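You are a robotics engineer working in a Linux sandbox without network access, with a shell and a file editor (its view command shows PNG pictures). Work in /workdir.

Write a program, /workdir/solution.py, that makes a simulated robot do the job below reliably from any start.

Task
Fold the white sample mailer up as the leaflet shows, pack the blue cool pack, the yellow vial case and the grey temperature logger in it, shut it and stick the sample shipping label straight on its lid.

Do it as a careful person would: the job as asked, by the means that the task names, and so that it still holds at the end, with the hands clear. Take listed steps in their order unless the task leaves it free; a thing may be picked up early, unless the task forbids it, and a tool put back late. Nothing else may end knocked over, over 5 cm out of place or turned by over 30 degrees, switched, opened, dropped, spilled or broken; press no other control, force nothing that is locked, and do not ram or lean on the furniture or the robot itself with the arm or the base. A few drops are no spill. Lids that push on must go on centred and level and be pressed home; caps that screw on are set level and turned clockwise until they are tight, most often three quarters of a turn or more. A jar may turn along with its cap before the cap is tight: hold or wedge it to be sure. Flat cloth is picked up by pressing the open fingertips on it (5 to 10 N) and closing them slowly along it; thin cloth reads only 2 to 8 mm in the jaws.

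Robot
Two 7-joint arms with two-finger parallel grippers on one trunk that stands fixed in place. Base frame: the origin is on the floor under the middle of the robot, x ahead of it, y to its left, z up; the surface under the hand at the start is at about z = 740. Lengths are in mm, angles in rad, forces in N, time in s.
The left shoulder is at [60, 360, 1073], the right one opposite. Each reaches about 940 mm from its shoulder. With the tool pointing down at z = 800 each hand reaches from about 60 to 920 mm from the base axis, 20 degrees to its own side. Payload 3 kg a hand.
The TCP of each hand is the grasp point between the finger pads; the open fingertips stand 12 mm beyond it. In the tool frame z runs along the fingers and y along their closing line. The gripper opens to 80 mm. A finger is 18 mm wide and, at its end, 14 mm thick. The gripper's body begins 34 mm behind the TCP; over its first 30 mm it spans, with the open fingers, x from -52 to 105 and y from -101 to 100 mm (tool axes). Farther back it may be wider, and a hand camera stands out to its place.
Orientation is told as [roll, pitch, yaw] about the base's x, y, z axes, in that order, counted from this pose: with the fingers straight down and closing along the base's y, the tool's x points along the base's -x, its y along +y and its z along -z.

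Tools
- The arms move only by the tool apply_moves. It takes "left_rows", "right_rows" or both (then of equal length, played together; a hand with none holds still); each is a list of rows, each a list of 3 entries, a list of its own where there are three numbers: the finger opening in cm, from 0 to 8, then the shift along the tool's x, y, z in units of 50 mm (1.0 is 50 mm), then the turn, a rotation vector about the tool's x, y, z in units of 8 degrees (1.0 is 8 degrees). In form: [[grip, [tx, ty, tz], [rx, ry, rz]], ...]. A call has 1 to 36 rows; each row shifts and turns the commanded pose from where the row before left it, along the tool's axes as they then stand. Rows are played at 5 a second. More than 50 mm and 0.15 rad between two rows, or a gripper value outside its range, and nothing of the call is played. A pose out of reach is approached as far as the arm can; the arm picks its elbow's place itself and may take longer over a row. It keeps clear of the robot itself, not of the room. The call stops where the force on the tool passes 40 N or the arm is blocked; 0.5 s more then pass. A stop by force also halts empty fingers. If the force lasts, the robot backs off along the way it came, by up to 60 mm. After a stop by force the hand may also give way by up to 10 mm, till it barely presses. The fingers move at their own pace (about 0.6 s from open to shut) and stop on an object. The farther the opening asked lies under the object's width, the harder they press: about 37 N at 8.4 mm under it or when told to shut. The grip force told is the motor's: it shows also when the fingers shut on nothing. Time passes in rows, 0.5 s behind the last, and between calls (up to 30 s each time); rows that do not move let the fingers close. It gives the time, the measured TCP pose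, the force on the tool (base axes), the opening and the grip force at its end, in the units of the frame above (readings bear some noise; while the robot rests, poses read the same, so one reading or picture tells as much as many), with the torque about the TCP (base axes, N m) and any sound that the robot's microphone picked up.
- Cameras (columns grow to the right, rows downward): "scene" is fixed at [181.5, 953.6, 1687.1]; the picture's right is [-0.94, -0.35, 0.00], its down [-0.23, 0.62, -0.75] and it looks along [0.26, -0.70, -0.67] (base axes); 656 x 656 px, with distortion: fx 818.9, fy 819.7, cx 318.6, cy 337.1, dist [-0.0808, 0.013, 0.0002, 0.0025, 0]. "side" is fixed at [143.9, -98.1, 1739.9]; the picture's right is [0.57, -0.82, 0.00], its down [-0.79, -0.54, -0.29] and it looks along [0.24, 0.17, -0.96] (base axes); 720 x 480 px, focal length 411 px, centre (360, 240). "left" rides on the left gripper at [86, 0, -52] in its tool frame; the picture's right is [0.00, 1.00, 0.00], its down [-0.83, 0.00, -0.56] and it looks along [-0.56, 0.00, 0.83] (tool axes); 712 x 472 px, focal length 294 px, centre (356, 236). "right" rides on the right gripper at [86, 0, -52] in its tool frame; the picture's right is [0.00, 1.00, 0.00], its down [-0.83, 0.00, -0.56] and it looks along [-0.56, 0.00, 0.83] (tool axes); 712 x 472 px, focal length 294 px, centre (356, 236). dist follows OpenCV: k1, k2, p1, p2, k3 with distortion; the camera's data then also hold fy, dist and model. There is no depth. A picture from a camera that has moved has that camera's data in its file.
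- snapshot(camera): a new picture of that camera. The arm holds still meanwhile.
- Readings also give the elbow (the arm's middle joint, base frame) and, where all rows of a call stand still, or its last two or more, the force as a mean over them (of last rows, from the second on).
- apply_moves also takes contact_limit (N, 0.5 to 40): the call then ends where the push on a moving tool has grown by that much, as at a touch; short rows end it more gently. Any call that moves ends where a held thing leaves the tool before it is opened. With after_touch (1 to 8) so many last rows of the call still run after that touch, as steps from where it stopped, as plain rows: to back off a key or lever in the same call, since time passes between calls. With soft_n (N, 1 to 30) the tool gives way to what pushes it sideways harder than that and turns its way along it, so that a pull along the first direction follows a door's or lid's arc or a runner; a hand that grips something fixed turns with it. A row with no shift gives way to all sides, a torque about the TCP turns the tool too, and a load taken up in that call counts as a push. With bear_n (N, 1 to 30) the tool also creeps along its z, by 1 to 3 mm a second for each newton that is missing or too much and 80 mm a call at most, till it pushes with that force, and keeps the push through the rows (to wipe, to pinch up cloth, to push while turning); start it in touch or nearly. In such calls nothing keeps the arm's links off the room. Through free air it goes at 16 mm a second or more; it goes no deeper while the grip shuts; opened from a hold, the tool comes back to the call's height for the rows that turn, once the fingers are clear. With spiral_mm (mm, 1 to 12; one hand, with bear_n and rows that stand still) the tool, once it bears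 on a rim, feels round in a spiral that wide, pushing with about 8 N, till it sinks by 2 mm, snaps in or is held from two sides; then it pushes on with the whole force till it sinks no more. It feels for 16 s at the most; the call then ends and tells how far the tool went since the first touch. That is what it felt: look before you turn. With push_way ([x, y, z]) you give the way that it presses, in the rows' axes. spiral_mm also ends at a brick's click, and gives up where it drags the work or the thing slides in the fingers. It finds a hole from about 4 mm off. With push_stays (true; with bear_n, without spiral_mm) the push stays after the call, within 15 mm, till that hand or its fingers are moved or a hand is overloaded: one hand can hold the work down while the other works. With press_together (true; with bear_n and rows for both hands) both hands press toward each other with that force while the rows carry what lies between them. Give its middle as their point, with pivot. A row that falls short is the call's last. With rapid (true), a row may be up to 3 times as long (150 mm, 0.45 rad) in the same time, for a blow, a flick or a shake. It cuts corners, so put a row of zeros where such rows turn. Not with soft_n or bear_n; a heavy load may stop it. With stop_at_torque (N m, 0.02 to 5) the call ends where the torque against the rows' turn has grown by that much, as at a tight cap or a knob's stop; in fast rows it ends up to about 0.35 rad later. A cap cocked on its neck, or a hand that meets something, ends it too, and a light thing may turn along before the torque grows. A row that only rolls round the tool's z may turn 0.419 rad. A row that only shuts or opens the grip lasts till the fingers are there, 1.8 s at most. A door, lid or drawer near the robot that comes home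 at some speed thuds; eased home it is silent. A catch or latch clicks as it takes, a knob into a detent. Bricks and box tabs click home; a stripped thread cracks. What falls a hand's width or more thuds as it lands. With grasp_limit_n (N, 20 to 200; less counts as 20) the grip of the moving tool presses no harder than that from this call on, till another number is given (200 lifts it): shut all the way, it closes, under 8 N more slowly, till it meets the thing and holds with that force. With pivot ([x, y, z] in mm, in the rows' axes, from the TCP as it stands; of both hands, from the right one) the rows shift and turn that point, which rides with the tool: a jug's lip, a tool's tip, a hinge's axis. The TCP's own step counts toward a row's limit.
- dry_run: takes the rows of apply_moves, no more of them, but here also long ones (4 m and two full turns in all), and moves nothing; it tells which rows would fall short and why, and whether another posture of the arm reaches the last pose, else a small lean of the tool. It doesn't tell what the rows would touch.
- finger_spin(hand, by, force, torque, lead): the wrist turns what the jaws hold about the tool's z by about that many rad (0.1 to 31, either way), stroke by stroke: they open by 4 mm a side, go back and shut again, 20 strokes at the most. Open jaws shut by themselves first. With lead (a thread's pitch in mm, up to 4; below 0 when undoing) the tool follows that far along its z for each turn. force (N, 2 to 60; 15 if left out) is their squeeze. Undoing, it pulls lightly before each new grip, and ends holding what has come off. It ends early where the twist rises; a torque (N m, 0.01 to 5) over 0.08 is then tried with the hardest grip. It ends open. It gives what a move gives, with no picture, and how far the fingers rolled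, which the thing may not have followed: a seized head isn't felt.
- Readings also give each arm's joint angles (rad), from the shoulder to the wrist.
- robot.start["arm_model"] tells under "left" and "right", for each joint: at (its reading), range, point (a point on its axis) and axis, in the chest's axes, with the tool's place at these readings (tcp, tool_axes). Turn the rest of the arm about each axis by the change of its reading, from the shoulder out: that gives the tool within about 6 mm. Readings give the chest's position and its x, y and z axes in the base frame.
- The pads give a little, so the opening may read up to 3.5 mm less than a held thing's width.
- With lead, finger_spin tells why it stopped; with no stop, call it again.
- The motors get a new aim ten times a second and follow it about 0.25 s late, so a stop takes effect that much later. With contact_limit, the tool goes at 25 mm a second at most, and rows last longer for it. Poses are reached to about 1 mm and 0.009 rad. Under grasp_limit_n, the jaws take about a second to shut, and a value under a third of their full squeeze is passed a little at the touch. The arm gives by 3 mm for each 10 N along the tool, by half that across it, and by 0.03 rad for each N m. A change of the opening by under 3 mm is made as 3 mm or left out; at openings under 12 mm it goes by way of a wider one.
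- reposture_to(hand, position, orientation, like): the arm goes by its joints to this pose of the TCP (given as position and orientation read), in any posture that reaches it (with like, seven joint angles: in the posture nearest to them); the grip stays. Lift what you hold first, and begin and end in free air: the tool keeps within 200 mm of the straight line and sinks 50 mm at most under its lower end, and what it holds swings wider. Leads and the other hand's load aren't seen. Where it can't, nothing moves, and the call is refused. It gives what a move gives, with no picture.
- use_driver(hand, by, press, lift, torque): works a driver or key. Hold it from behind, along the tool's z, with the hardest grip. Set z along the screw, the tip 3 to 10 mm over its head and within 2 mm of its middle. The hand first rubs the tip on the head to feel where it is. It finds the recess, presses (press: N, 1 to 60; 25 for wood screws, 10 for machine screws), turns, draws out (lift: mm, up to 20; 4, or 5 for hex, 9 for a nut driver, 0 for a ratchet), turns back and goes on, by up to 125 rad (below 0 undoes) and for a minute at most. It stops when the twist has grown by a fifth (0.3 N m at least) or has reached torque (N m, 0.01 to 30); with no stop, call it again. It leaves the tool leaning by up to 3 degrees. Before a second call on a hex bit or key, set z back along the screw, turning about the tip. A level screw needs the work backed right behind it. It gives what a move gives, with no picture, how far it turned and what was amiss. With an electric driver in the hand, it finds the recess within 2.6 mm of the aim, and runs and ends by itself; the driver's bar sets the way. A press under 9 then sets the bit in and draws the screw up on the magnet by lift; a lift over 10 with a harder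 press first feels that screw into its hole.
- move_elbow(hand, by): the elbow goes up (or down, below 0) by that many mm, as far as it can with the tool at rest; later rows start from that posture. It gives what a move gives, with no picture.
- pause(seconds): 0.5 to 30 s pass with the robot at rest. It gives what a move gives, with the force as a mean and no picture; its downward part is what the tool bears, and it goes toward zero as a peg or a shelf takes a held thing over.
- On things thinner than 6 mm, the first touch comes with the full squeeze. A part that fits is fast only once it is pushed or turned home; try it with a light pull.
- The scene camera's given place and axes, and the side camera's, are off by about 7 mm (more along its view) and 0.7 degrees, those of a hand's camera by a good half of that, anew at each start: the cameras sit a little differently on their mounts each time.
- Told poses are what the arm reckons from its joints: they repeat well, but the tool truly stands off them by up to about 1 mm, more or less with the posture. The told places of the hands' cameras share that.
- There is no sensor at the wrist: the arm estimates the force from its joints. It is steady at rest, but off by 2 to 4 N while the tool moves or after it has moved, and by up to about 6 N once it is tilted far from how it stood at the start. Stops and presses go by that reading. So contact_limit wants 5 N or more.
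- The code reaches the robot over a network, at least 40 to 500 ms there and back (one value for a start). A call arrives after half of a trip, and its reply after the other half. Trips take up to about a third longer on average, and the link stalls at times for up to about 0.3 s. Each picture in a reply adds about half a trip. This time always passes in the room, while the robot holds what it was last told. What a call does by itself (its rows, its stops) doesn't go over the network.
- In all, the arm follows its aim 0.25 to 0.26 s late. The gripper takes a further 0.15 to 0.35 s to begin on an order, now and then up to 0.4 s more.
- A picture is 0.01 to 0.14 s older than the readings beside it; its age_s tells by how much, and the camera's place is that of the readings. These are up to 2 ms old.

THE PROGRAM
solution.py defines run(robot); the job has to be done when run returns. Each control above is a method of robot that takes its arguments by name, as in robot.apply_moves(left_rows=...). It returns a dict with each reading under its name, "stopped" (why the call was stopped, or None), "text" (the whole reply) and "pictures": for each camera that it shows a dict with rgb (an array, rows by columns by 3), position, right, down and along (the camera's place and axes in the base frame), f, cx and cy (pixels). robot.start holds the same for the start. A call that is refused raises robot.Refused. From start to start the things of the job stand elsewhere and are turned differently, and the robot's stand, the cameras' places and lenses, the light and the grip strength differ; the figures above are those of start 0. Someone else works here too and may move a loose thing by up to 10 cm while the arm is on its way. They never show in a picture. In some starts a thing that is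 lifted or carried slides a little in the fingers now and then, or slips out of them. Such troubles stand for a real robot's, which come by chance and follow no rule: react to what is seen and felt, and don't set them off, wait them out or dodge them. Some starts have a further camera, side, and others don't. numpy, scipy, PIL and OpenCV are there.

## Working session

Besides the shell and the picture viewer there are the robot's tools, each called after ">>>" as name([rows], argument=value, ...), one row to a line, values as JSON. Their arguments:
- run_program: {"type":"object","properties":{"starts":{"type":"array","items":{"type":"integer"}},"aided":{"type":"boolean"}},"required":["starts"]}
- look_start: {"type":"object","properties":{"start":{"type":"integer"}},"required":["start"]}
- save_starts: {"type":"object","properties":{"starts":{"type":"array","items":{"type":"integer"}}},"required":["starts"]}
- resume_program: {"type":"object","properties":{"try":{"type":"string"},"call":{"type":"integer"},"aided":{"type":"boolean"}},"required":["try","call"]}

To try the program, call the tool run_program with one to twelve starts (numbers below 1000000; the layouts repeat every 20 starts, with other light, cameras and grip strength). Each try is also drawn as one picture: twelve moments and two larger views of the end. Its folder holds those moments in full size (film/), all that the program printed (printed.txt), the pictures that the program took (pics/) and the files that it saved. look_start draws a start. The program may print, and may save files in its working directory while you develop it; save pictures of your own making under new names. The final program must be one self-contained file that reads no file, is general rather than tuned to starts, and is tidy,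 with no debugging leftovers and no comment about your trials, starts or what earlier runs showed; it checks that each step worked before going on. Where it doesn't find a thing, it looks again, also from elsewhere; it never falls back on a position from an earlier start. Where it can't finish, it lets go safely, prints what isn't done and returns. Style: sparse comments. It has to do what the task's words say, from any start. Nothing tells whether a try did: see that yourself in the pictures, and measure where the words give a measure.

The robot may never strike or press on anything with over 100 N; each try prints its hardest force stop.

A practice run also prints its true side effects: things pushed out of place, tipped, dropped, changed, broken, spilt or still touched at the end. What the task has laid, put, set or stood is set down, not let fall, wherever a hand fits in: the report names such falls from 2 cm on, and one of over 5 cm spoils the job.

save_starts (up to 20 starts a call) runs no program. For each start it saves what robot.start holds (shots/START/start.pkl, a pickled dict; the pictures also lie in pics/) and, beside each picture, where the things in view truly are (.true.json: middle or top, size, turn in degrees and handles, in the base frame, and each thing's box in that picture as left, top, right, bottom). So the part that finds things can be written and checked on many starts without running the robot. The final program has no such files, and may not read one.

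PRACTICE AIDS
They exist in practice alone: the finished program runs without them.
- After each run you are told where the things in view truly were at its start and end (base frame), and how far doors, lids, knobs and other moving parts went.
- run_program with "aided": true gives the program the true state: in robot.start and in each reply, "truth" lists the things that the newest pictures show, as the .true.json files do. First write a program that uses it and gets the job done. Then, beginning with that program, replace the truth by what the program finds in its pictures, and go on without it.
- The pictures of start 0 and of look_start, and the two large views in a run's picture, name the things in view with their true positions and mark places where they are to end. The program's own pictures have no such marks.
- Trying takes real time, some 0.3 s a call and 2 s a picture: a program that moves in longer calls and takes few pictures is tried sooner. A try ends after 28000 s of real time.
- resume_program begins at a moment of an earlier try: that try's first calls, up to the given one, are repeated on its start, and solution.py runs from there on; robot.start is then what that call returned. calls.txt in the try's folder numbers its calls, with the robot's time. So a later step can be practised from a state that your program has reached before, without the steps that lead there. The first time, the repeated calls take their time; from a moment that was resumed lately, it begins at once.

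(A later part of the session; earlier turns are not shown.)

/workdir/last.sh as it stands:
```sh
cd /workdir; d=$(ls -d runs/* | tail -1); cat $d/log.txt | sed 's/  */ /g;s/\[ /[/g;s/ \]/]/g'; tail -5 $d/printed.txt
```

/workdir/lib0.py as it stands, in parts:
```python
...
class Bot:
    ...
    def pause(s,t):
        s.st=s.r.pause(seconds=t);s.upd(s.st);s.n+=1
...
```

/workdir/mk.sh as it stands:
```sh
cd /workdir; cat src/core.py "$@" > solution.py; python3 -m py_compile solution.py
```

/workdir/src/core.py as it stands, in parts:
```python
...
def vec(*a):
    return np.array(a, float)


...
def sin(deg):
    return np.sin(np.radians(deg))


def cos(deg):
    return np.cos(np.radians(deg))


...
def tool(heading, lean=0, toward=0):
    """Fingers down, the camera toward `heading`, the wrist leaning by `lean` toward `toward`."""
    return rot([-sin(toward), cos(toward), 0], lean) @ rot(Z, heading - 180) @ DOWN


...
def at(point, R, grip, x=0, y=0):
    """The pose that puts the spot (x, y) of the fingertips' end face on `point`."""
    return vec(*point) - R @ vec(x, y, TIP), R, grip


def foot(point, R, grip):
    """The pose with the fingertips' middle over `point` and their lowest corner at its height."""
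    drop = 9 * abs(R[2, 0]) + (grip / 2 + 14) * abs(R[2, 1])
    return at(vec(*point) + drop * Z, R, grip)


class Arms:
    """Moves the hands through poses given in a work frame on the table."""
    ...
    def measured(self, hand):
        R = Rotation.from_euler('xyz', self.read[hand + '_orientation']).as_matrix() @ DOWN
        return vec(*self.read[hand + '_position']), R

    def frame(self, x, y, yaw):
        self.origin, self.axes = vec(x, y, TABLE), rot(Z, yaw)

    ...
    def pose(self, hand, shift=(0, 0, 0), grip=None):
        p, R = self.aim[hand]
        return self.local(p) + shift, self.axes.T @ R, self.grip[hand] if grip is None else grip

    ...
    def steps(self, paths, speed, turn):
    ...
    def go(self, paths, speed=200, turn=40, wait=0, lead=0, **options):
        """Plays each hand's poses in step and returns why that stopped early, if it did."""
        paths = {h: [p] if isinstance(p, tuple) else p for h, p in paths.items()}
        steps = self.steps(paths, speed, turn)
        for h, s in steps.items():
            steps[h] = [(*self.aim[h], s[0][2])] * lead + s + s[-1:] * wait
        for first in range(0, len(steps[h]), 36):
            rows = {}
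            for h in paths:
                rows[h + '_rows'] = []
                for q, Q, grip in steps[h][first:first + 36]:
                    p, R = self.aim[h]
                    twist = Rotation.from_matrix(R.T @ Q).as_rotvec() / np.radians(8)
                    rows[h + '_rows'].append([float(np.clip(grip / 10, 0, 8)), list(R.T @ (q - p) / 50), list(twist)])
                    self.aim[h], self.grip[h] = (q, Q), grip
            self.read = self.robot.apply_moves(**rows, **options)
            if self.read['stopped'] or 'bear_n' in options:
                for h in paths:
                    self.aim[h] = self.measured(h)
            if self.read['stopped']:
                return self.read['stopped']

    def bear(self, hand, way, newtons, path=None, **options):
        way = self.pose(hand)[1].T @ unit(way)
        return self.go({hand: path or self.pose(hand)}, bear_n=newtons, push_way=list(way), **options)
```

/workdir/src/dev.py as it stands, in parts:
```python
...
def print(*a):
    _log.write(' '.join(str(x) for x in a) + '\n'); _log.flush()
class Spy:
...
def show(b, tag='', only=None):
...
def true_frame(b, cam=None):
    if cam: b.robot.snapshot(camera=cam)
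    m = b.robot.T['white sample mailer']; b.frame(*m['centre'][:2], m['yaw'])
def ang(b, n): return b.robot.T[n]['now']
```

>>> run_program(starts=[11], aided=true)

```text
start 11: the program ran to its end; ended at 19 s after 11 calls; force stops 0; side effects: wm box is still touched; picture: runs/014_start11/film.png
truly, at the start (base frame, mm): white sample mailer middle [461.0, -40.0, 741.0], turned -95.0 degrees; blue cool pack middle [453.0, 276.0, 748.0], turned -2.0 degrees; white sample mailer inside top [465.0, -40.0, 743.0], turned -95.0 degrees; yellow vial case middle [680.0, 150.0, 749.0], turned -160.0 degrees; grey temperature logger middle [466.0, -414.0, 748.0], turned 57.0 degrees; sample shipping label middle [649.0, -354.0, 815.0], turned -106.0 degrees; white sample mailer left back ear middle [553.0, 68.0, 741.0], turned to 0.0 degrees (shut 90.0, open 0.0); white sample mailer left lid wing middle [639.0, 50.0, 741.0], turned to 0.0 degrees (shut 90.0, open 0.0); white sample mailer left inner wall middle [475.0, 146.0, 741.0], turned to 0.0 degrees (shut 90.0, open 0.0); white sample mailer left wall top middle [473.0, 115.0, 741.0], turned to 0.0 degrees (shut 90.0, open 0.0); white sample mailer left outer wall middle [470.0, 82.0, 741.0], turned to -0.0 degrees (shut 90.0, open 0.0); label feeder middle [690.0, -366.0, 777.0], turned -106.0 degrees; white sample mailer right inner wall middle [446.0, -226.0, 741.0], turned to 0.0 degrees (shut 90.0, open 0.0); white sample mailer right wall top middle [448.0, -194.0, 741.0], turned to 0.0 degrees (shut 90.0, open 0.0); white sample mailer right back ear middle [535.0, -161.0, 741.0], turned to 0.0 degrees (shut 90.0, open 0.0); white sample mailer lid middle [630.0, -53.0,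 741.0], turned to -0.0 degrees (shut 90.0, open 0.0)
truly, at the end (base frame, mm): white sample mailer middle [461.0, -40.0, 741.0], turned -94.0 degrees; blue cool pack middle [453.0, 276.0, 748.0], turned -2.0 degrees; white sample mailer inside top [465.0, -40.0, 743.0], turned -94.0 degrees; yellow vial case middle [680.0, 150.0, 749.0], turned -160.0 degrees; grey temperature logger middle [466.0, -414.0, 748.0], turned 57.0 degrees; sample shipping label middle [649.0, -354.0, 815.0], turned -106.0 degrees; white sample mailer front wall middle [376.0, -33.0, 741.0], turned to 0.0 degrees (shut 90.0, open 0.0); white sample mailer back wall middle [546.0, -47.0, 741.0], turned to 0.0 degrees (shut 90.0, open 0.0); white sample mailer left outer wall middle [470.0, 82.0, 741.0], turned to 0.0 degrees (shut 90.0, open 0.0); white sample mailer right outer wall middle [451.0, -162.0, 741.0], turned to 0.0 degrees (shut 90.0, open 0.0); white sample mailer left front ear middle [386.0, 81.0, 742.0], turned to 0.0 degrees (shut 90.0, open 0.0); white sample mailer right front ear middle [368.0, -148.0, 742.0], turned to 0.0 degrees (shut 90.0, open 0.0); white sample mailer left back ear middle [554.0, 68.0, 742.0], turned to 0.0 degrees (shut 90.0, open 0.0); white sample mailer right back ear middle [536.0, -161.0, 742.0], turned to 0.0 degrees (shut 90.0, open 0.0); white sample mailer left wall top middle [473.0, 114.0, 741.0], turned to -0.0 degrees (shut 90.0, open 0.0); white sample mailer right wall top middle [449.0, -194.0, 742.0], turned to -0.0 degrees (shut 90.0, open 0.0)
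truly, parts that move: white sample mailer left back ear turns from 90 (shut) to 0 (open) degrees: 0 at the start, 0 to 0 on the way, 0 at the end; white sample mailer left lid wing turns from 90 (shut) to 0 (open) degrees: 0 at the start, 0 to 0 on the way, 0 at the end; white sample mailer left inner wall turns from 90 (shut) to 0 (open) degrees: 0 at the start, 0 to 0 on the way, 0 at the end; white sample mailer left wall top turns from 90 (shut) to 0 (open) degrees: 0 at the start, 0 to 0 on the way, -0 at the end; white sample mailer left outer wall turns from 90 (shut) to 0 (open) degrees: -0 at the start, -0 to -0 on the way, 0 at the end; white sample mailer right inner wall turns from 90 (shut) to 0 (open) degrees: 0 at the start, 0 to 0 on the way, 0 at the end; white sample mailer right wall top turns from 90 (shut) to 0 (open) degrees: 0 at the start, 0 to 0 on the way, -0 at the end; white sample mailer right back ear turns from 90 (shut) to 0 (open) degrees: 0 at the start, 0 to 0 on the way, 0 at the end
```

```bash
cd /workdir; ./last.sh
```

```text
[1 t=7] l[0.4 -11.2 131.6] e[0.4 -0.8 0.2] F[-1 1 0] g60 r[0. -140.4 172.9] e[0. -0.4 0.6] F[3 2 1] g0 | box [0. 0. 1.] y0.0 t0 
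[4 t=11 hold] l[-0.1 -11. 17.2] e[0. 0. 0.] F[-7 -4 21] g60 | box [0. 0. 1.] y0.0 t0 
 ! 5 right hand OOR: row 1 (row 1: the arm would meet the other arm; short by 31.0 mm and 0.0 rad)
[7 t=15 table] l[-0. -10.9 17.2] e[0.1 0. 0.] F[-6 -4 21] g60 r[-0.3 -140.8 162.1] e[-0.3 -11.8 153.8] F[2 0 1] g0 | box [0. 0. 1.] y0.0 t0 
[8 t=16] l[-0. -10.9 17.2] e[0.1 0. 0.] F[-7 -5 23] g60 r[-0.1 -140.9 169.2] e[-0.1 -11.9 153.9] F[3 2 -1] g0 | box [0. 0. 1.] y0.0 t0 
[9 t=17] l[0. -10.8 17.2] e[0.2 0.1 0.] F[-6 -5 21] g60 r[-0.3 -140.4 167.4] e[-0.3 -17.4 154.3] F[4 0 0] g0 | box [0. 0. 1.] y1.0 t0 
 ! 10 right hand OOR: row 1 (row 1: the arm would meet the robot's body; short by 0.0 mm and 0.0 rad)
[10 t=18] l[0. -10.8 17.2] e[0.2 0.1 0.] F[-7 -5 21] g60 r[-0.3 -140.4 167.4] e[0. 0. 0.] F[4 0 1] g0 | box [0. 0. 1.] y1.0 t0 
 ! 11 right hand OOR: row 1 (row 1: the arm would meet the robot's body; short by 0.0 mm and 0.0 rad)
[11 t=19] l[0. -10.8 17.2] e[0.2 0.1 0.] F[-6 -4 21] g60 r[-0.3 -140.3 167.4] e[0. 0. 0.] F[4 0 0] g0 | box [0. 0. 1.] y1.0 t0 
```

```bash
cd /workdir; python3 - <<'E'
s=open('src/core.py').read()
s=s.replace("""            if self.read['stopped'] or 'bear_n' in options:
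                for h in paths:
                    self.aim[h] = self.measured(h)
            if self.read['stopped']:
                return self.read['stopped']
""","""            why = self.read['stopped'] or ('out of reach' if 'out of reach' in self.read['text'] else None)
            if why or 'bear_n' in options:
                for h in paths:
                    self.aim[h] = self.measured(h)
            if why:
                return why
""")
open('src/core.py','w').write(s)
E
cat > e3.py <<'E'

import re
def dry(b,paths):
    st=b.steps(paths,1e5,1e5);rows={}
    for h in paths:
        p,R=b.aim[h];rr=[]
        for q,Q,g in st[h]:
            rr.append([g/10,list(R.T@(q-p)/50),list(Rotation.from_matrix(R.T@Q).as_rotvec()/np.radians(8))]);p,R=q,Q
        rows[h+'_rows']=rr
    return b.robot.r.dry_run(**rows)['text']
def probe(b,tag,ql,Rl,gl,qr,Rr,gr,d,n=30):
    d=vec(*d);L=[at(vec(*ql)+(-60,0,60),tool(-90),gl),at(ql,Rl,gl)]
    Rr_=[at(vec(*qr)+(60,0,60),tool(-90),gr)]+[at(vec(*qr)+d*i,Rr,gr) for i in range(n)]
    t=dry(b,{'left':L,'right':Rr_})
    m=re.findall(r'row (\d+): ([^;]*); short by ([\d.]+)',t)
    print(tag,[(vec(*qr)+d*(int(a)-2),w[-16:],s) for a,w,s in m[:1]] or t[:200])
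    return t
def run(robot):
    b=Arms(Spy(robot));b.frame(560,0,-90)
    print(probe(b,'yu back22 / front0',(0,-15,3),tool(90,22,90),60,(0,-220,1),tool(-90),0,(0,5,0)))
    probe(b,'yu back22 / front0 z50',(0,-15,3),tool(90,22,90),60,(0,-220,50),tool(-90),0,(0,5,0))
    probe(b,'yu back0 / front0',(0,-15,3),tool(90),60,(0,-260,1),tool(-90),0,(0,5,0))
    probe(b,'V45',(0,0,3),tool(0,45,180),60,(200,0,3),tool(180,45,0),0,(-5,0,0),34)
    probe(b,'V25out',(0,0,3),tool(180,25,180),60,(200,0,3),tool(0,25,0),0,(-5,0,0),34)
    probe(b,'V0out',(0,0,3),tool(180),60,(260,0,3),tool(0),0,(-5,0,0),34)
    probe(b,'yv0 / yu0',(-175,0,3),tool(180),60,(100,-60,40),tool(-90),0,(-5,0,0),34)
    probe(b,'yv20 / yu0',(-175,0,3),tool(180,20,180),60,(100,-60,40),tool(-90),0,(-5,0,0),34)
    probe(b,'yv45 / yu0',(-175,0,3),tool(0,45,180),60,(100,-60,40),tool(-90),0,(-5,0,0),34)
    probe(b,'pinch25 / roll',(-50,-56,40),tool(180,25,180),0,(200,0,40),tool(-90),60,(-5,0,0),34)
    probe(b,'pinch45 / roll',(-50,-56,40),tool(0,45,180),0,(200,0,40),tool(-90),60,(-5,0,0),34)
    probe(b,'pinch45o / roll',(-50,-56,40),tool(180,40,180),0,(200,0,40),tool(-90),60,(-5,0,0),34)
    probe(b,'yu / roll',(-90,0,30),tool(-90),10,(240,0,40),tool(-90),60,(-5,0,0),34)
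    b.frame(0,0,-90)
    for hd,l,tw in ((-90,0,0),(0,0,0),(90,0,0),(-90,25,-90),(180,45,0),(90,45,-90)):
      for u in (0,120):
        probe(b,f'body {hd,l,tw}',(-300,600,150),tool(-90),60,(u,520,5),tool(hd,l,tw),0,(0,-10,0),34)
E
./mk.sh src/dev.py e3.py
```

```text
(no output)
```

>>> run_program(starts=[15])

```text
start 15: the program ran to its end; ended at 4 s after 25 calls; force stops 0; side effects: none; picture: runs/015_start15/film.png
truly, at the start (base frame, mm): white sample mailer middle [542.0, -59.0, 741.0], turned -105.0 degrees; blue cool pack middle [492.0, 252.0, 748.0], turned -171.0 degrees; white sample mailer inside top [546.0, -60.0, 743.0], turned -105.0 degrees; yellow vial case middle [753.0, 144.0, 749.0], turned 7.0 degrees; grey temperature logger middle [512.0, -347.0, 748.0], turned 4.0 degrees; sample shipping label middle [775.0, -297.0, 815.0], turned -116.0 degrees; white sample mailer left front ear middle [490.0, 74.0, 741.0], turned to -0.0 degrees (shut 90.0, open 0.0); white sample mailer right inner wall middle [494.0, -239.0, 741.0], turned to 0.0 degrees (shut 90.0, open 0.0); white sample mailer left inner wall middle [590.0, 122.0, 741.0], turned to 0.0 degrees (shut 90.0, open 0.0); white sample mailer right wall top middle [502.0, -208.0, 741.0], turned to 0.0 degrees (shut 90.0, open 0.0); white sample mailer left wall top middle [582.0, 91.0, 741.0], turned to 0.0 degrees (shut 90.0, open 0.0); white sample mailer right outer wall middle [511.0, -177.0, 741.0], turned to -0.0 degrees (shut 90.0, open 0.0); white sample mailer left outer wall middle [574.0, 60.0, 741.0], turned to -0.0 degrees (shut 90.0, open 0.0); white sample mailer right back ear middle [594.0, -191.0, 741.0], turned to 0.0 degrees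 (shut 90.0, open 0.0); white sample mailer right front ear middle [431.0, -148.0, 741.0], turned to -0.0 degrees (shut 90.0, open 0.0); white sample mailer right lid wing middle [680.0, -202.0, 741.0], turned to 0.0 degrees (shut 90.0, open 0.0)
truly, at the end (base frame, mm): white sample mailer middle [542.0, -59.0, 741.0], turned -105.0 degrees; blue cool pack middle [492.0, 252.0, 748.0], turned -171.0 degrees; white sample mailer inside top [546.0, -60.0, 743.0], turned -105.0 degrees; yellow vial case middle [753.0, 144.0, 749.0], turned 7.0 degrees; grey temperature logger middle [512.0, -347.0, 748.0], turned 4.0 degrees; sample shipping label middle [775.0, -297.0, 815.0], turned -116.0 degrees; white sample mailer left front ear middle [490.0, 74.0, 741.0], turned to -0.0 degrees (shut 90.0, open 0.0); white sample mailer right inner wall middle [494.0, -239.0, 741.0], turned to 0.0 degrees (shut 90.0, open 0.0); white sample mailer left inner wall middle [590.0, 122.0, 741.0], turned to 0.0 degrees (shut 90.0, open 0.0); white sample mailer right wall top middle [502.0, -208.0, 741.0], turned to 0.0 degrees (shut 90.0, open 0.0); white sample mailer left wall top middle [582.0, 91.0, 741.0], turned to 0.0 degrees (shut 90.0, open 0.0); white sample mailer right outer wall middle [511.0, -177.0, 741.0], turned to -0.0 degrees (shut 90.0, open 0.0); white sample mailer left outer wall middle [574.0, 60.0, 741.0], turned to -0.0 degrees (shut 90.0, open 0.0); white sample mailer right back ear middle [594.0, -191.0, 741.0], turned to 0.0 degrees (shut 90.0, open 0.0); white sample mailer right front ear middle [431.0, -148.0, 741.0], turned to -0.0 degrees (shut 90.0, open 0.0); white sample mailer right lid wing middle [680.0, -202.0, 741.0], turned to 0.0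 degrees (shut 90.0, open 0.0)
truly, parts that move: white sample mailer left front ear turns from 90 (shut) to 0 (open) degrees: -0 at the start, -0 to -0 on the way, -0 at the end; white sample mailer right inner wall turns from 90 (shut) to 0 (open) degrees: 0 at the start, 0 to 0 on the way, 0 at the end; white sample mailer left inner wall turns from 90 (shut) to 0 (open) degrees: 0 at the start, 0 to 0 on the way, 0 at the end; white sample mailer right wall top turns from 90 (shut) to 0 (open) degrees: 0 at the start, 0 to 0 on the way, 0 at the end; white sample mailer left wall top turns from 90 (shut) to 0 (open) degrees: 0 at the start, 0 to 0 on the way, 0 at the end; white sample mailer right outer wall turns from 90 (shut) to 0 (open) degrees: -0 at the start, -0 to -0 on the way, -0 at the end; white sample mailer left outer wall turns from 90 (shut) to 0 (open) degrees: -0 at the start, -0 to -0 on the way, -0 at the end; white sample mailer right back ear turns from 90 (shut) to 0 (open) degrees: 0 at the start, 0 to 0 on the way, 0 at the end
```

```bash
cd /workdir; ./last.sh
```

```text
yu back22 / front0 [(array([0., -130., 1.]), 'et the other arm', '6.0')]
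right hand would fall short: row 20, 21, 22, 23, 24, 25, 26, 27, 28, 29, 30, 31 (row 20: the arm would meet the other arm; short by 6.0 mm and 0.0 rad; another posture of the arm reaches the last pose)
yu back22 / front0 z50 [(array([0., -130., 50.]), 'et the other arm', '7.0')]
yu back0 / front0 [(array([0., -200., 1.]), 'et the other arm', '7.0')]
V45 every row is in reach
V25out every row is in reach
V0out every row is in reach
yv0 / yu0 every row is in reach
yv20 / yu0 every row is in reach
yv45 / yu0 every row is in reach
pinch25 / roll every row is in reach
pinch45 / roll every row is in reach
pinch45o / roll every row is in reach
yu / roll every row is in reach
body (-90, 0, 0) every row is in reach
body (-90, 0, 0) every row is in reach
body (0, 0, 0) every row is in reach
body (0, 0, 0) every row is in reach
body (90, 0, 0) every row is in reach
body (90, 0, 0) every row is in reach
body (-90, 25, -90) every row is in reach
body (-90, 25, -90) every row is in reach
body (180, 45, 0) [(array([0., 210., 5.]), "the robot's body", '9.0')]
body (180, 45, 0) [(array([120., 210., 5.]), "the robot's body", '9.0')]
body (90, 45, -90) every row is in reach
body (90, 45, -90) every row is in reach
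```

```bash
cd /workdir; cat > e2.py <<'E'

def hold(b,h,q,R,g,n=20):
    b.go({h:[foot((*q,45),R,g),foot((*q,7),R,g)]})
    b.go({h:foot((*q,2),R,g)},6)
    b.bear(h,-Z,n,wait=4,push_stays=True);show(b,'hold')
def run(robot):
    b=Arms(Spy(robot));true_frame(b)
    RL=tool(0,45,180);R=tool(180,45,0)
    b.go({'left':at((-40,0,120),RL,60),'right':at((60,-140,120),R,0)});show(b)
    hold(b,'left',(-5,-5),RL,60,22)
    P=lambda v,z:foot((10,v-14,z),R,0)
    b.go({'right':[P(-120,30),P(-120,6)]});true_frame(b,'right')
    b.go({'right':P(-120,-4)},6,contact_limit=5);show(b,'table')
    b.go({'right':P(-120,3)},20);show(b)
    b.go({'right':[P(-120,0.8),P(-114,0.8)]},10);show(b)
    b.bear('right',Y,12,wait=5);show(b)
    b.bear('right',Y,12,[b.pose('right',(0,57*(1-cos(a)),57*sin(a))) for a in (4,10,20)],speed=12,lead=3);show(b)
    if ang(b,'front wall')<8: return
    arc=lambda A:[P(-56.5-57*cos(a)-1.5*sin(a),57*sin(a)-6) for a in A]
    b.go({'right':arc((28,35,45,55))},30);show(b)
    b.go({'right':arc((45,35,25))+[P(-125,20)]},60);show(b,'rest')
    b.go({'right':at((60,-140,120),R,0),'left':b.pose('left',(0,0,60))});true_frame(b,'left');show(b)
    RL=tool(180,20,180)
    b.go({'left':at((-175,0,120),RL,76)});true_frame(b,'left')
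    hold(b,'left',(-175,0),RL,76,22)
    R=tool(-90,10,-90);P=lambda v,z:at((-30,v,z),R,0,x=-9)
    b.go({'right':[P(-125,100),P(-125,6),P(-112,6)]});show(b)
    def arc(a0,a1):
        w=[]
        for a in np.linspace(a0,a1,int(abs(a1-a0)/10)+2):
            if a<85: w.append(P(-56.5-57*cos(a)-1.5*sin(a)+0.17*14,max(6,57*sin(a)-14)))
            else: w.append(P(-56.5-44*cos(a)-1.5*sin(a),1.5+44*sin(a)-1.5*cos(a)))
        return w
    a0=20
    for a,t in ((90,0),(90,0),(90,20),(120,0),(120,20),(150,0),(160,0),(170,0),(178,0),(178,10)):
        b.go({'right':arc(a0,a)},60,wait=1);show(b,a)
        if ang(b,'front wall')<30: return
        if t: b.robot.pause(seconds=t);show(b,'held')
        a0=35 if a<130 else 55
        b.go({'right':arc(a,a0)},60,wait=1);show(b,'   rest')
    b.robot.pause(seconds=20);show(b);b.robot.snapshot(camera='left')
E
./mk.sh src/dev.py e2.py
```

```text
(no output)
```

>>> run_program(starts=[15], aided=true)

```text
start 15: the program ran to its end; ended at 46 s after 22 calls; force stops 1, the hardest at 40 N; side effects: wm box left inner is still touched; picture: runs/016_start15/film.png
truly, at the start (base frame, mm): white sample mailer middle [542.0, -59.0, 741.0], turned -105.0 degrees; blue cool pack middle [492.0, 252.0, 748.0], turned -171.0 degrees; white sample mailer inside top [546.0, -60.0, 743.0], turned -105.0 degrees; yellow vial case middle [753.0, 144.0, 749.0], turned 7.0 degrees; grey temperature logger middle [512.0, -347.0, 748.0], turned 4.0 degrees; sample shipping label middle [775.0, -297.0, 815.0], turned -116.0 degrees; white sample mailer left front ear middle [490.0, 74.0, 741.0], turned to -0.0 degrees (shut 90.0, open 0.0); white sample mailer right inner wall middle [494.0, -239.0, 741.0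], turned to 0.0 degrees (shut 90.0, open 0.0); white sample mailer left inner wall middle [590.0, 122.0, 741.0], turned to 0.0 degrees (shut 90.0, open 0.0); white sample mailer right wall top middle [502.0, -208.0, 741.0], turned to 0.0 degrees (shut 90.0, open 0.0); white sample mailer left wall top middle [582.0, 91.0, 741.0], turned to 0.0 degrees (shut 90.0, open 0.0); white sample mailer right outer wall middle [511.0, -177.0, 741.0], turned to -0.0 degrees (shut 90.0, open 0.0); white sample mailer left outer wall middle [574.0, 60.0, 741.0], turned to -0.0 degrees (shut 90.0, open 0.0); white sample mailer right back ear middle [594.0, -191.0, 741.0], turned to 0.0 degrees (shut 90.0, open 0.0); white sample mailer right front ear middle [431.0, -148.0, 741.0], turned to -0.0 degrees (shut 90.0, open 0.0); white sample mailer right lid wing middle [680.0, -202.0, 741.0], turned to 0.0 degrees (shut 90.0, open 0.0)
truly, at the end (base frame, mm): white sample mailer middle [548.0, -57.0, 742.0], turned -104.0 degrees; blue cool pack middle [492.0, 252.0, 748.0], turned -171.0 degrees; white sample mailer inside top [552.0, -58.0, 743.0], turned -104.0 degrees; yellow vial case middle [753.0, 144.0, 749.0], turned 7.0 degrees; grey temperature logger middle [512.0, -347.0, 748.0], turned 4.0 degrees; sample shipping label middle [775.0, -297.0, 815.0], turned -116.0 degrees; white sample mailer left inner wall middle [593.0, 124.0, 741.0], turned to 0.3 degrees (shut 90.0, open 0.0); white sample mailer left wall top middle [585.0, 94.0, 741.0], turned to -0.2 degrees (shut 90.0, open 0.0); white sample mailer left outer wall middle [578.0, 62.0, 742.0], turned to 0.0 degrees (shut 90.0, open 0.0); white sample mailer front wall middle [465.0, -36.0, 743.0], turned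 to 2.3 degrees (shut 90.0, open 0.0); white sample mailer left front ear middle [494.0, 75.0, 743.0], turned to 0.0 degrees (shut 90.0, open 0.0); white sample mailer left back ear middle [657.0, 34.0, 742.0], turned to 0.0 degrees (shut 90.0, open 0.0); white sample mailer right front ear middle [439.0, -148.0, 743.0], turned to 0.0 degrees (shut 90.0, open 0.0); white sample mailer back wall middle [631.0, -77.0, 741.0], turned to 0.0 degrees (shut 90.0, open 0.0); white sample mailer right outer wall middle [518.0, -176.0, 742.0], turned to 0.1 degrees (shut 90.0, open 0.0); white sample mailer left lid wing middle [738.0, 2.0, 742.0], turned to 0.0 degrees (shut 90.0, open 0.0)
truly, parts that move: white sample mailer left front ear turns from 90 (shut) to 0 (open) degrees: -0 at the start, -0 to -0 on the way, 0 at the end; white sample mailer right inner wall turns from 90 (shut) to 0 (open) degrees: 0 at the start, 0 to 0 on the way, 0 at the end; white sample mailer left inner wall turns from 90 (shut) to 0 (open) degrees: 0 at the start, 0 to 0.4 on the way, 0.3 at the end; white sample mailer right wall top turns from 90 (shut) to 0 (open) degrees: 0 at the start, 0 to 0 on the way, -0 at the end; white sample mailer left wall top turns from 90 (shut) to 0 (open) degrees: 0 at the start, -0.5 to 0 on the way, -0.2 at the end; white sample mailer right outer wall turns from 90 (shut) to 0 (open) degrees: -0 at the start, -0 to 0.1 on the way, 0.1 at the end; white sample mailer left outer wall turns from 90 (shut) to 0 (open) degrees: -0 at the start, -0 to 0.1 on the way, 0 at the end; white sample mailer right back ear turns from 90 (shut) to 0 (open) degrees: 0 at the start, 0 to 0 on the way, 0 at the end
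```

```bash
cd /workdir; ./last.sh
```

```text
[1 t=4] l[-48.6 0.8 129.6] e[0.1 0.8 0.9] F[-1 1 -3] g60 r[68.6 -140.2 129.2] e[-0.1 -0.2 0.5] F[0 0 0] g0 | box [0. 0. 1.] y0.0 t0 
[4 t=9 hold] l[-13.7 -4.6 17.6] e[0. 0. 0.] F[-2 -4 21] g60 | box [0. 0. 1.] y0.0 t0 
 ! 7 stopped in row 8 (right hand): the force on the tool changed by as much as was asked; the commanded pose now lies on the row's line, as far along as the tool got
[7 t=13 table] l[-13.7 -4.5 17.6] e[-0. 0.1 0.] F[-1 -4 21] g60 r[18.6 -134.5 15.1] e[0. 0. 0.] F[0 1 4] g0 | box [0. 0. 1.] y0.0 t0 
[8 t=14] l[-13.6 -4.5 17.6] e[0.1 0.1 0.] F[-2 -4 21] g60 r[19.1 -133.7 18.2] e[0.4 0.3 0.1] F[1 3 -1] g0 | box [0. 0. 1.] y0.0 t0 
[9 t=15] l[-13.6 -4.5 17.6] e[0.1 0.1 0.] F[-1 -4 21] g60 r[19.6 -127.3 15.6] e[0.9 0.7 -0.3] F[1 -1 2] g0 | box [0. 0. 1.] y0.0 t0 
[10 t=17] l[-14.8 -2.3 17.5] e[-1.1 2.3 -0.1] F[0 1 22] g60 r[18.9 -123.2 15.9] e[0. 0. 0.] F[2 -10 5] g0 | box [-1.7 2.6 1.] y0.0 t0 
[11 t=20] l[-15.8 -0.7 17.7] e[-2.1 3.9 0.1] F[0 4 22] g60 r[19.1 -116.5 34.] e[0. 0. 0.] F[3 -10 0] g0 | box [-2.5 5.5 1.] y1.0 t0 fw=18
[12 t=22] l[-15.8 -0.7 17.7] e[-2.1 3.9 0.1] F[-1 4 22] g60 r[18.7 -99.3 57.3] e[0.1 5.1 1.5] F[2 -1 0] g0 | box [-2.5 5.5 1.] y1.0 t0 fw=3
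[13 t=24 rest] l[-15.8 -0.7 17.7] e[-2.1 3.9 0.1] F[0 4 21] g60 r[18.7 -133.9 36.5] e[0. 5.1 1.4] F[0 1 2] g0 | box [-2.5 5.5 1.] y1.0 t0 fw=3
[15 t=26] l[-12.9 -8.6 66.6] e[-1.3 0.4 -11.] F[1 0 -2] g60 r[67.6 -141. 130.2] e[-0.8 4.8 1.5] F[0 1 -1] g0 | box [0. 0. 2.] y0.0 t0 fw=3
 ! 18 stopped in row 3 (left hand): the force on the tool passed its limit at 40 N 
[20 t=37 hold] l[-179. 0.7 17.1] e[0. 0. 0.] F[1 -9 22] g76 | box [-1.2 0.7 2.] y0.0 t0 fw=3
[21 t=43] l[-179.1 1. 17.1] e[-0.1 0.3 0.] F[2 -8 21] g76 r[-29.9 -117.3 18.3] e[0.1 5.7 1.7] F[-1 1 1] g0 | box [-1.2 0.7 2.] y0.0 t0 fw=3
[22 t=46 90] l[-179.1 1.1 17.1] e[-0.1 0.4 0.] F[2 -7 21] g76 r[-29. -63.9 57.8] e[1. 5.1 1.7] F[0 0 2] g0 | box [-1.2 0.7 2.] y0.0 t0 fw=2
```

```bash
cd /workdir; python3 - <<'E'
s=open('e2.py').read()
s=s.replace("""    b.go({h:foot((*q,2),R,g)},6)
    b.bear(h,-Z,n,wait=4,push_stays=True);show(b,'hold')""","""    b.go({h:foot((*q,2),R,g)},6);show(b)
    b.go({h:foot((*q,3-n/2.3),R,g)},10);show(b,'hold')""")
a=s.index("    b.go({'right':P(-120,-4)}");e=s.index("    b.go({'right':arc((45,35,25))")
s=s[:a]+"""    b.go({'right':[P(-118,0.6),P(-113,0.6)]},8);show(b)
    for v,z in ((11,0.6),(12,10),(14,17),(20,24),(28,36)):
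        b.go({'right':P(-113.5+v,z)},12);show(b)
    if ang(b,'front wall')<8: return
    arc=lambda A:[P(-56.5-57*cos(a)-1.5*sin(a),57*sin(a)-9) for a in A]
"""+s[e:]
open('e2.py','w').write(s)
E
./mk.sh src/dev.py e2.py
```

```text
(no output)
```

>>> run_program(starts=[15], aided=true)

```text
start 15: the program ran to its end; ended at 21 s after 12 calls; force stops 0; side effects: wm box is still touched; picture: runs/017_start15/film.png
truly, at the start (base frame, mm): white sample mailer middle [542.0, -59.0, 741.0], turned -105.0 degrees; blue cool pack middle [492.0, 252.0, 748.0], turned -171.0 degrees; white sample mailer inside top [546.0, -60.0, 743.0], turned -105.0 degrees; yellow vial case middle [753.0, 144.0, 749.0], turned 7.0 degrees; grey temperature logger middle [512.0, -347.0, 748.0], turned 4.0 degrees; sample shipping label middle [775.0, -297.0, 815.0], turned -116.0 degrees; white sample mailer left front ear middle [490.0, 74.0, 741.0], turned to -0.0 degrees (shut 90.0, open 0.0); white sample mailer right inner wall middle [494.0, -239.0, 741.0], turned to 0.0 degrees (shut 90.0, open 0.0); white sample mailer left inner wall middle [590.0, 122.0, 741.0], turned to 0.0 degrees (shut 90.0, open 0.0); white sample mailer right wall top middle [502.0, -208.0, 741.0], turned to 0.0 degrees (shut 90.0, open 0.0); white sample mailer left wall top middle [582.0, 91.0, 741.0], turned to 0.0 degrees (shut 90.0, open 0.0); white sample mailer right outer wall middle [511.0, -177.0, 741.0], turned to -0.0 degrees (shut 90.0, open 0.0); white sample mailer left outer wall middle [574.0, 60.0, 741.0], turned to -0.0 degrees (shut 90.0, open 0.0); white sample mailer right back ear middle [594.0, -191.0, 741.0], turned to 0.0 degrees (shut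 90.0, open 0.0); white sample mailer right front ear middle [431.0, -148.0, 741.0], turned to -0.0 degrees (shut 90.0, open 0.0); white sample mailer right lid wing middle [680.0, -202.0, 741.0], turned to 0.0 degrees (shut 90.0, open 0.0)
truly, at the end (base frame, mm): white sample mailer middle [551.0, -58.0, 741.0], turned -103.0 degrees; blue cool pack middle [492.0, 252.0, 748.0], turned -171.0 degrees; white sample mailer inside top [555.0, -59.0, 743.0], turned -103.0 degrees; yellow vial case middle [753.0, 144.0, 749.0], turned 7.0 degrees; grey temperature logger middle [512.0, -347.0, 748.0], turned 4.0 degrees; sample shipping label middle [775.0, -297.0, 815.0], turned -116.0 degrees; white sample mailer front wall middle [468.0, -39.0, 744.0], turned to 4.9 degrees (shut 90.0, open 0.0); white sample mailer back wall middle [634.0, -78.0, 741.0], turned to -0.0 degrees (shut 90.0, open 0.0); white sample mailer right front ear middle [443.0, -151.0, 744.0], turned to 0.0 degrees (shut 90.0, open 0.0); white sample mailer left outer wall middle [579.0, 61.0, 742.0], turned to 0.1 degrees (shut 90.0, open 0.0); white sample mailer left front ear middle [495.0, 73.0, 744.0], turned to 0.0 degrees (shut 90.0, open 0.0); white sample mailer right outer wall middle [523.0, -177.0, 742.0], turned to 0.0 degrees (shut 90.0, open 0.0); white sample mailer left back ear middle [659.0, 34.0, 742.0], turned to 0.0 degrees (shut 90.0, open 0.0); white sample mailer left wall top middle [586.0, 93.0, 742.0], turned to -0.0 degrees (shut 90.0, open 0.0); white sample mailer right back ear middle [606.0, -189.0, 742.0], turned to 0.0 degrees (shut 90.0, open 0.0); white sample mailer right wall top middle [515.0, -209.0, 742.0], turned to 0.0 degrees (shut 90.0, open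 0.0)
truly, parts that move: white sample mailer left front ear turns from 90 (shut) to 0 (open) degrees: -0 at the start, -0 to -0 on the way, 0 at the end; white sample mailer right inner wall turns from 90 (shut) to 0 (open) degrees: 0 at the start, 0 to 0 on the way, 0 at the end; white sample mailer left inner wall turns from 90 (shut) to 0 (open) degrees: 0 at the start, 0 to 0 on the way, 0 at the end; white sample mailer right wall top turns from 90 (shut) to 0 (open) degrees: 0 at the start, 0 to 0 on the way, 0 at the end; white sample mailer left wall top turns from 90 (shut) to 0 (open) degrees: 0 at the start, 0 to 0 on the way, -0 at the end; white sample mailer right outer wall turns from 90 (shut) to 0 (open) degrees: -0 at the start, -0 to -0 on the way, 0 at the end; white sample mailer left outer wall turns from 90 (shut) to 0 (open) degrees: -0 at the start, -0 to 0.1 on the way, 0.1 at the end; white sample mailer right back ear turns from 90 (shut) to 0 (open) degrees: 0 at the start, 0 to 0 on the way, 0 at the end
```

```bash
cd /workdir; ./last.sh
```

```text
[1 t=4] l[-48.4 0.3 128.8] e[0.3 0.3 0.1] F[-1 2 -3] g60 r[69. -139.1 129.1] e[0.3 0.9 0.4] F[0 1 2] g0 | box [0. 0. 1.] y0.0 t0 
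[3 t=8] l[-14.4 -4.5 18.] e[-0.7 0.5 0.9] F[0 1 1] g60 | box [0. 0. 1.] y0.0 t0 
[4 t=9 hold] l[-14.4 -4.5 17.6] e[-0.7 0.5 9.1] F[-2 -6 22] g60 | box [0. 0. 1.] y0.0 t0 
[7 t=13] l[-14.5 -4.4 17.6] e[-0.8 0.6 9.1] F[-2 -6 22] g60 r[18.9 -127. 15.9] e[0.2 -0. 0.2] F[-2 -1 0] g0 | box [0. 0. 1.] y0.0 t0 
[8 t=15] l[-16.1 -0.6 17.8] e[-2.4 4.4 9.3] F[-2 5 18] g59 r[19.1 -120.4 15.5] e[0.4 -3.9 -0.2] F[3 -13 1] g0 | box [-2.5 5.5 1.] y1.0 t0 
[9 t=16] l[-16.1 -0.6 17.7] e[-2.4 4.4 9.2] F[-2 5 18] g59 r[19. -118.6 24.3] e[0.3 -3.1 -0.8] F[2 -8 -1] g0 | box [-2.5 5.5 1.] y1.0 t0 fw=9
[10 t=18] l[-16.1 -0.6 17.7] e[-2.4 4.4 9.2] F[-2 5 18] g59 r[19.1 -117.2 31.1] e[0.4 -3.7 -1.] F[1 -9 -2] g0 | box [-2.5 5.5 1.] y1.0 t0 fw=16
[11 t=19] l[-16.2 0.3 17.6] e[-2.5 5.3 9.1] F[-3 7 16] g59 r[19.4 -112.1 37.7] e[0.7 -4.6 -1.4] F[1 -10 0] g0 | box [-3.3 8.4 1.] y2.0 t0 fw=22
[12 t=21] l[-16.2 0.3 17.5] e[-2.5 5.3 9.] F[-3 7 17] g59 r[18.8 -99.1 51.3] e[0.1 0.4 0.2] F[0 0 0] g0 | box [-3.3 8.4 1.] y2.0 t0 fw=5
```

```bash
cd /workdir; python3 - <<'E'
s=open('e2.py').read()
a=s.index("    for v,z in ((11,0.6)");e=s.index("    if ang(b,'front wall')<8")
s=s[:a]+"""    b.go({'right':[P(-113.5+v,z) for v,z in ((10,0.6),(11,10),(13,17),(16,22))]},12);show(b)
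    b.go({'right':[P(-116,22),P(-116,3)]},40);show(b);true_frame(b)
    b.go({'right':P(-114,0.6)},10)
    for v,z in ((8,0.6),(9,10),(13,17),(18,24),(24,32)):
        b.go({'right':P(-113.5+v,z)},15);show(b)
"""+s[e:]
open('e2.py','w').write(s)
E
./mk.sh src/dev.py e2.py
```

```text
(no output)
```

>>> run_program(starts=[15], aided=true)

```text
start 15: the program ran to its end; ended at 176 s after 49 calls; force stops 2, the hardest at 47 N; side effects: wm box left inner is still touched; picture: runs/018_start15/film.png
truly, at the start (base frame, mm): white sample mailer middle [542.0, -59.0, 741.0], turned -105.0 degrees; blue cool pack middle [492.0, 252.0, 748.0], turned -171.0 degrees; white sample mailer inside top [546.0, -60.0, 743.0], turned -105.0 degrees; yellow vial case middle [753.0, 144.0, 749.0], turned 7.0 degrees; grey temperature logger middle [512.0, -347.0, 748.0], turned 4.0 degrees; sample shipping label middle [775.0, -297.0, 815.0], turned -116.0 degrees; white sample mailer left front ear middle [490.0, 74.0, 741.0], turned to -0.0 degrees (shut 90.0, open 0.0); white sample mailer right inner wall middle [494.0, -239.0, 741.0], turned to 0.0 degrees (shut 90.0, open 0.0); white sample mailer left inner wall middle [590.0, 122.0, 741.0], turned to 0.0 degrees (shut 90.0, open 0.0); white sample mailer right wall top middle [502.0, -208.0, 741.0], turned to 0.0 degrees (shut 90.0, open 0.0); white sample mailer left wall top middle [582.0, 91.0, 741.0], turned to 0.0 degrees (shut 90.0, open 0.0); white sample mailer right outer wall middle [511.0, -177.0, 741.0], turned to -0.0 degrees (shut 90.0, open 0.0); white sample mailer left outer wall middle [574.0, 60.0, 741.0], turned to -0.0 degrees (shut 90.0, open 0.0); white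 sample mailer right back ear middle [594.0, -191.0, 741.0], turned to 0.0 degrees (shut 90.0, open 0.0); white sample mailer right front ear middle [431.0, -148.0, 741.0], turned to -0.0 degrees (shut 90.0, open 0.0); white sample mailer right lid wing middle [680.0, -202.0, 741.0], turned to 0.0 degrees (shut 90.0, open 0.0)
truly, at the end (base frame, mm): white sample mailer middle [591.0, -56.0, 742.0], turned -95.0 degrees; blue cool pack middle [492.0, 252.0, 748.0], turned -171.0 degrees; white sample mailer inside top [595.0, -56.0, 743.0], turned -95.0 degrees; yellow vial case middle [753.0, 144.0, 749.0], turned 7.0 degrees; grey temperature logger middle [512.0, -347.0, 748.0], turned 4.0 degrees; sample shipping label middle [775.0, -297.0, 815.0], turned -116.0 degrees; white sample mailer left inner wall middle [607.0, 130.0, 741.0], turned to 0.2 degrees (shut 90.0, open 0.0); white sample mailer left wall top middle [604.0, 98.0, 742.0], turned to 0.4 degrees (shut 90.0, open 0.0); white sample mailer left outer wall middle [602.0, 66.0, 742.0], turned to -0.7 degrees (shut 90.0, open 0.0); white sample mailer left front ear middle [540.0, 64.0, 769.0], turned to -0.9 degrees (shut 90.0, open 0.0); white sample mailer front wall middle [530.0, -51.0, 770.0], turned to 81.5 degrees (shut 90.0, open 0.0); white sample mailer left back ear middle [685.0, 51.0, 742.0], turned to 0.8 degrees (shut 90.0, open 0.0); white sample mailer right front ear middle [520.0, -165.0, 769.0], turned to -0.9 degrees (shut 90.0, open 0.0); white sample mailer left lid wing middle [770.0, 32.0, 742.0], turned to 0.8 degrees (shut 90.0, open 0.0); white sample mailer back wall middle [676.0, -64.0, 742.0], turned to -0.1 degrees (shut 90.0, open 0.0); white sample mailer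 right outer wall middle [580.0, -178.0, 742.0], turned to -0.0 degrees (shut 90.0, open 0.0)
truly, parts that move: white sample mailer left front ear turns from 90 (shut) to 0 (open) degrees: -0 at the start, -7.9 to -0 on the way, -0.9 at the end; white sample mailer right inner wall turns from 90 (shut) to 0 (open) degrees: 0 at the start, 0 to 0 on the way, -0 at the end; white sample mailer left inner wall turns from 90 (shut) to 0 (open) degrees: 0 at the start, 0 to 0.5 on the way, 0.2 at the end; white sample mailer right wall top turns from 90 (shut) to 0 (open) degrees: 0 at the start, 0 to 0.2 on the way, 0.1 at the end; white sample mailer left wall top turns from 90 (shut) to 0 (open) degrees: 0 at the start, -0.2 to 0.4 on the way, 0.4 at the end; white sample mailer right outer wall turns from 90 (shut) to 0 (open) degrees: -0 at the start, -0 to 0.2 on the way, -0 at the end; white sample mailer left outer wall turns from 90 (shut) to 0 (open) degrees: -0 at the start, -1 to 0.1 on the way, -0.7 at the end; white sample mailer right back ear turns from 90 (shut) to 0 (open) degrees: 0 at the start, 0 to 0 on the way, 0 at the end
```

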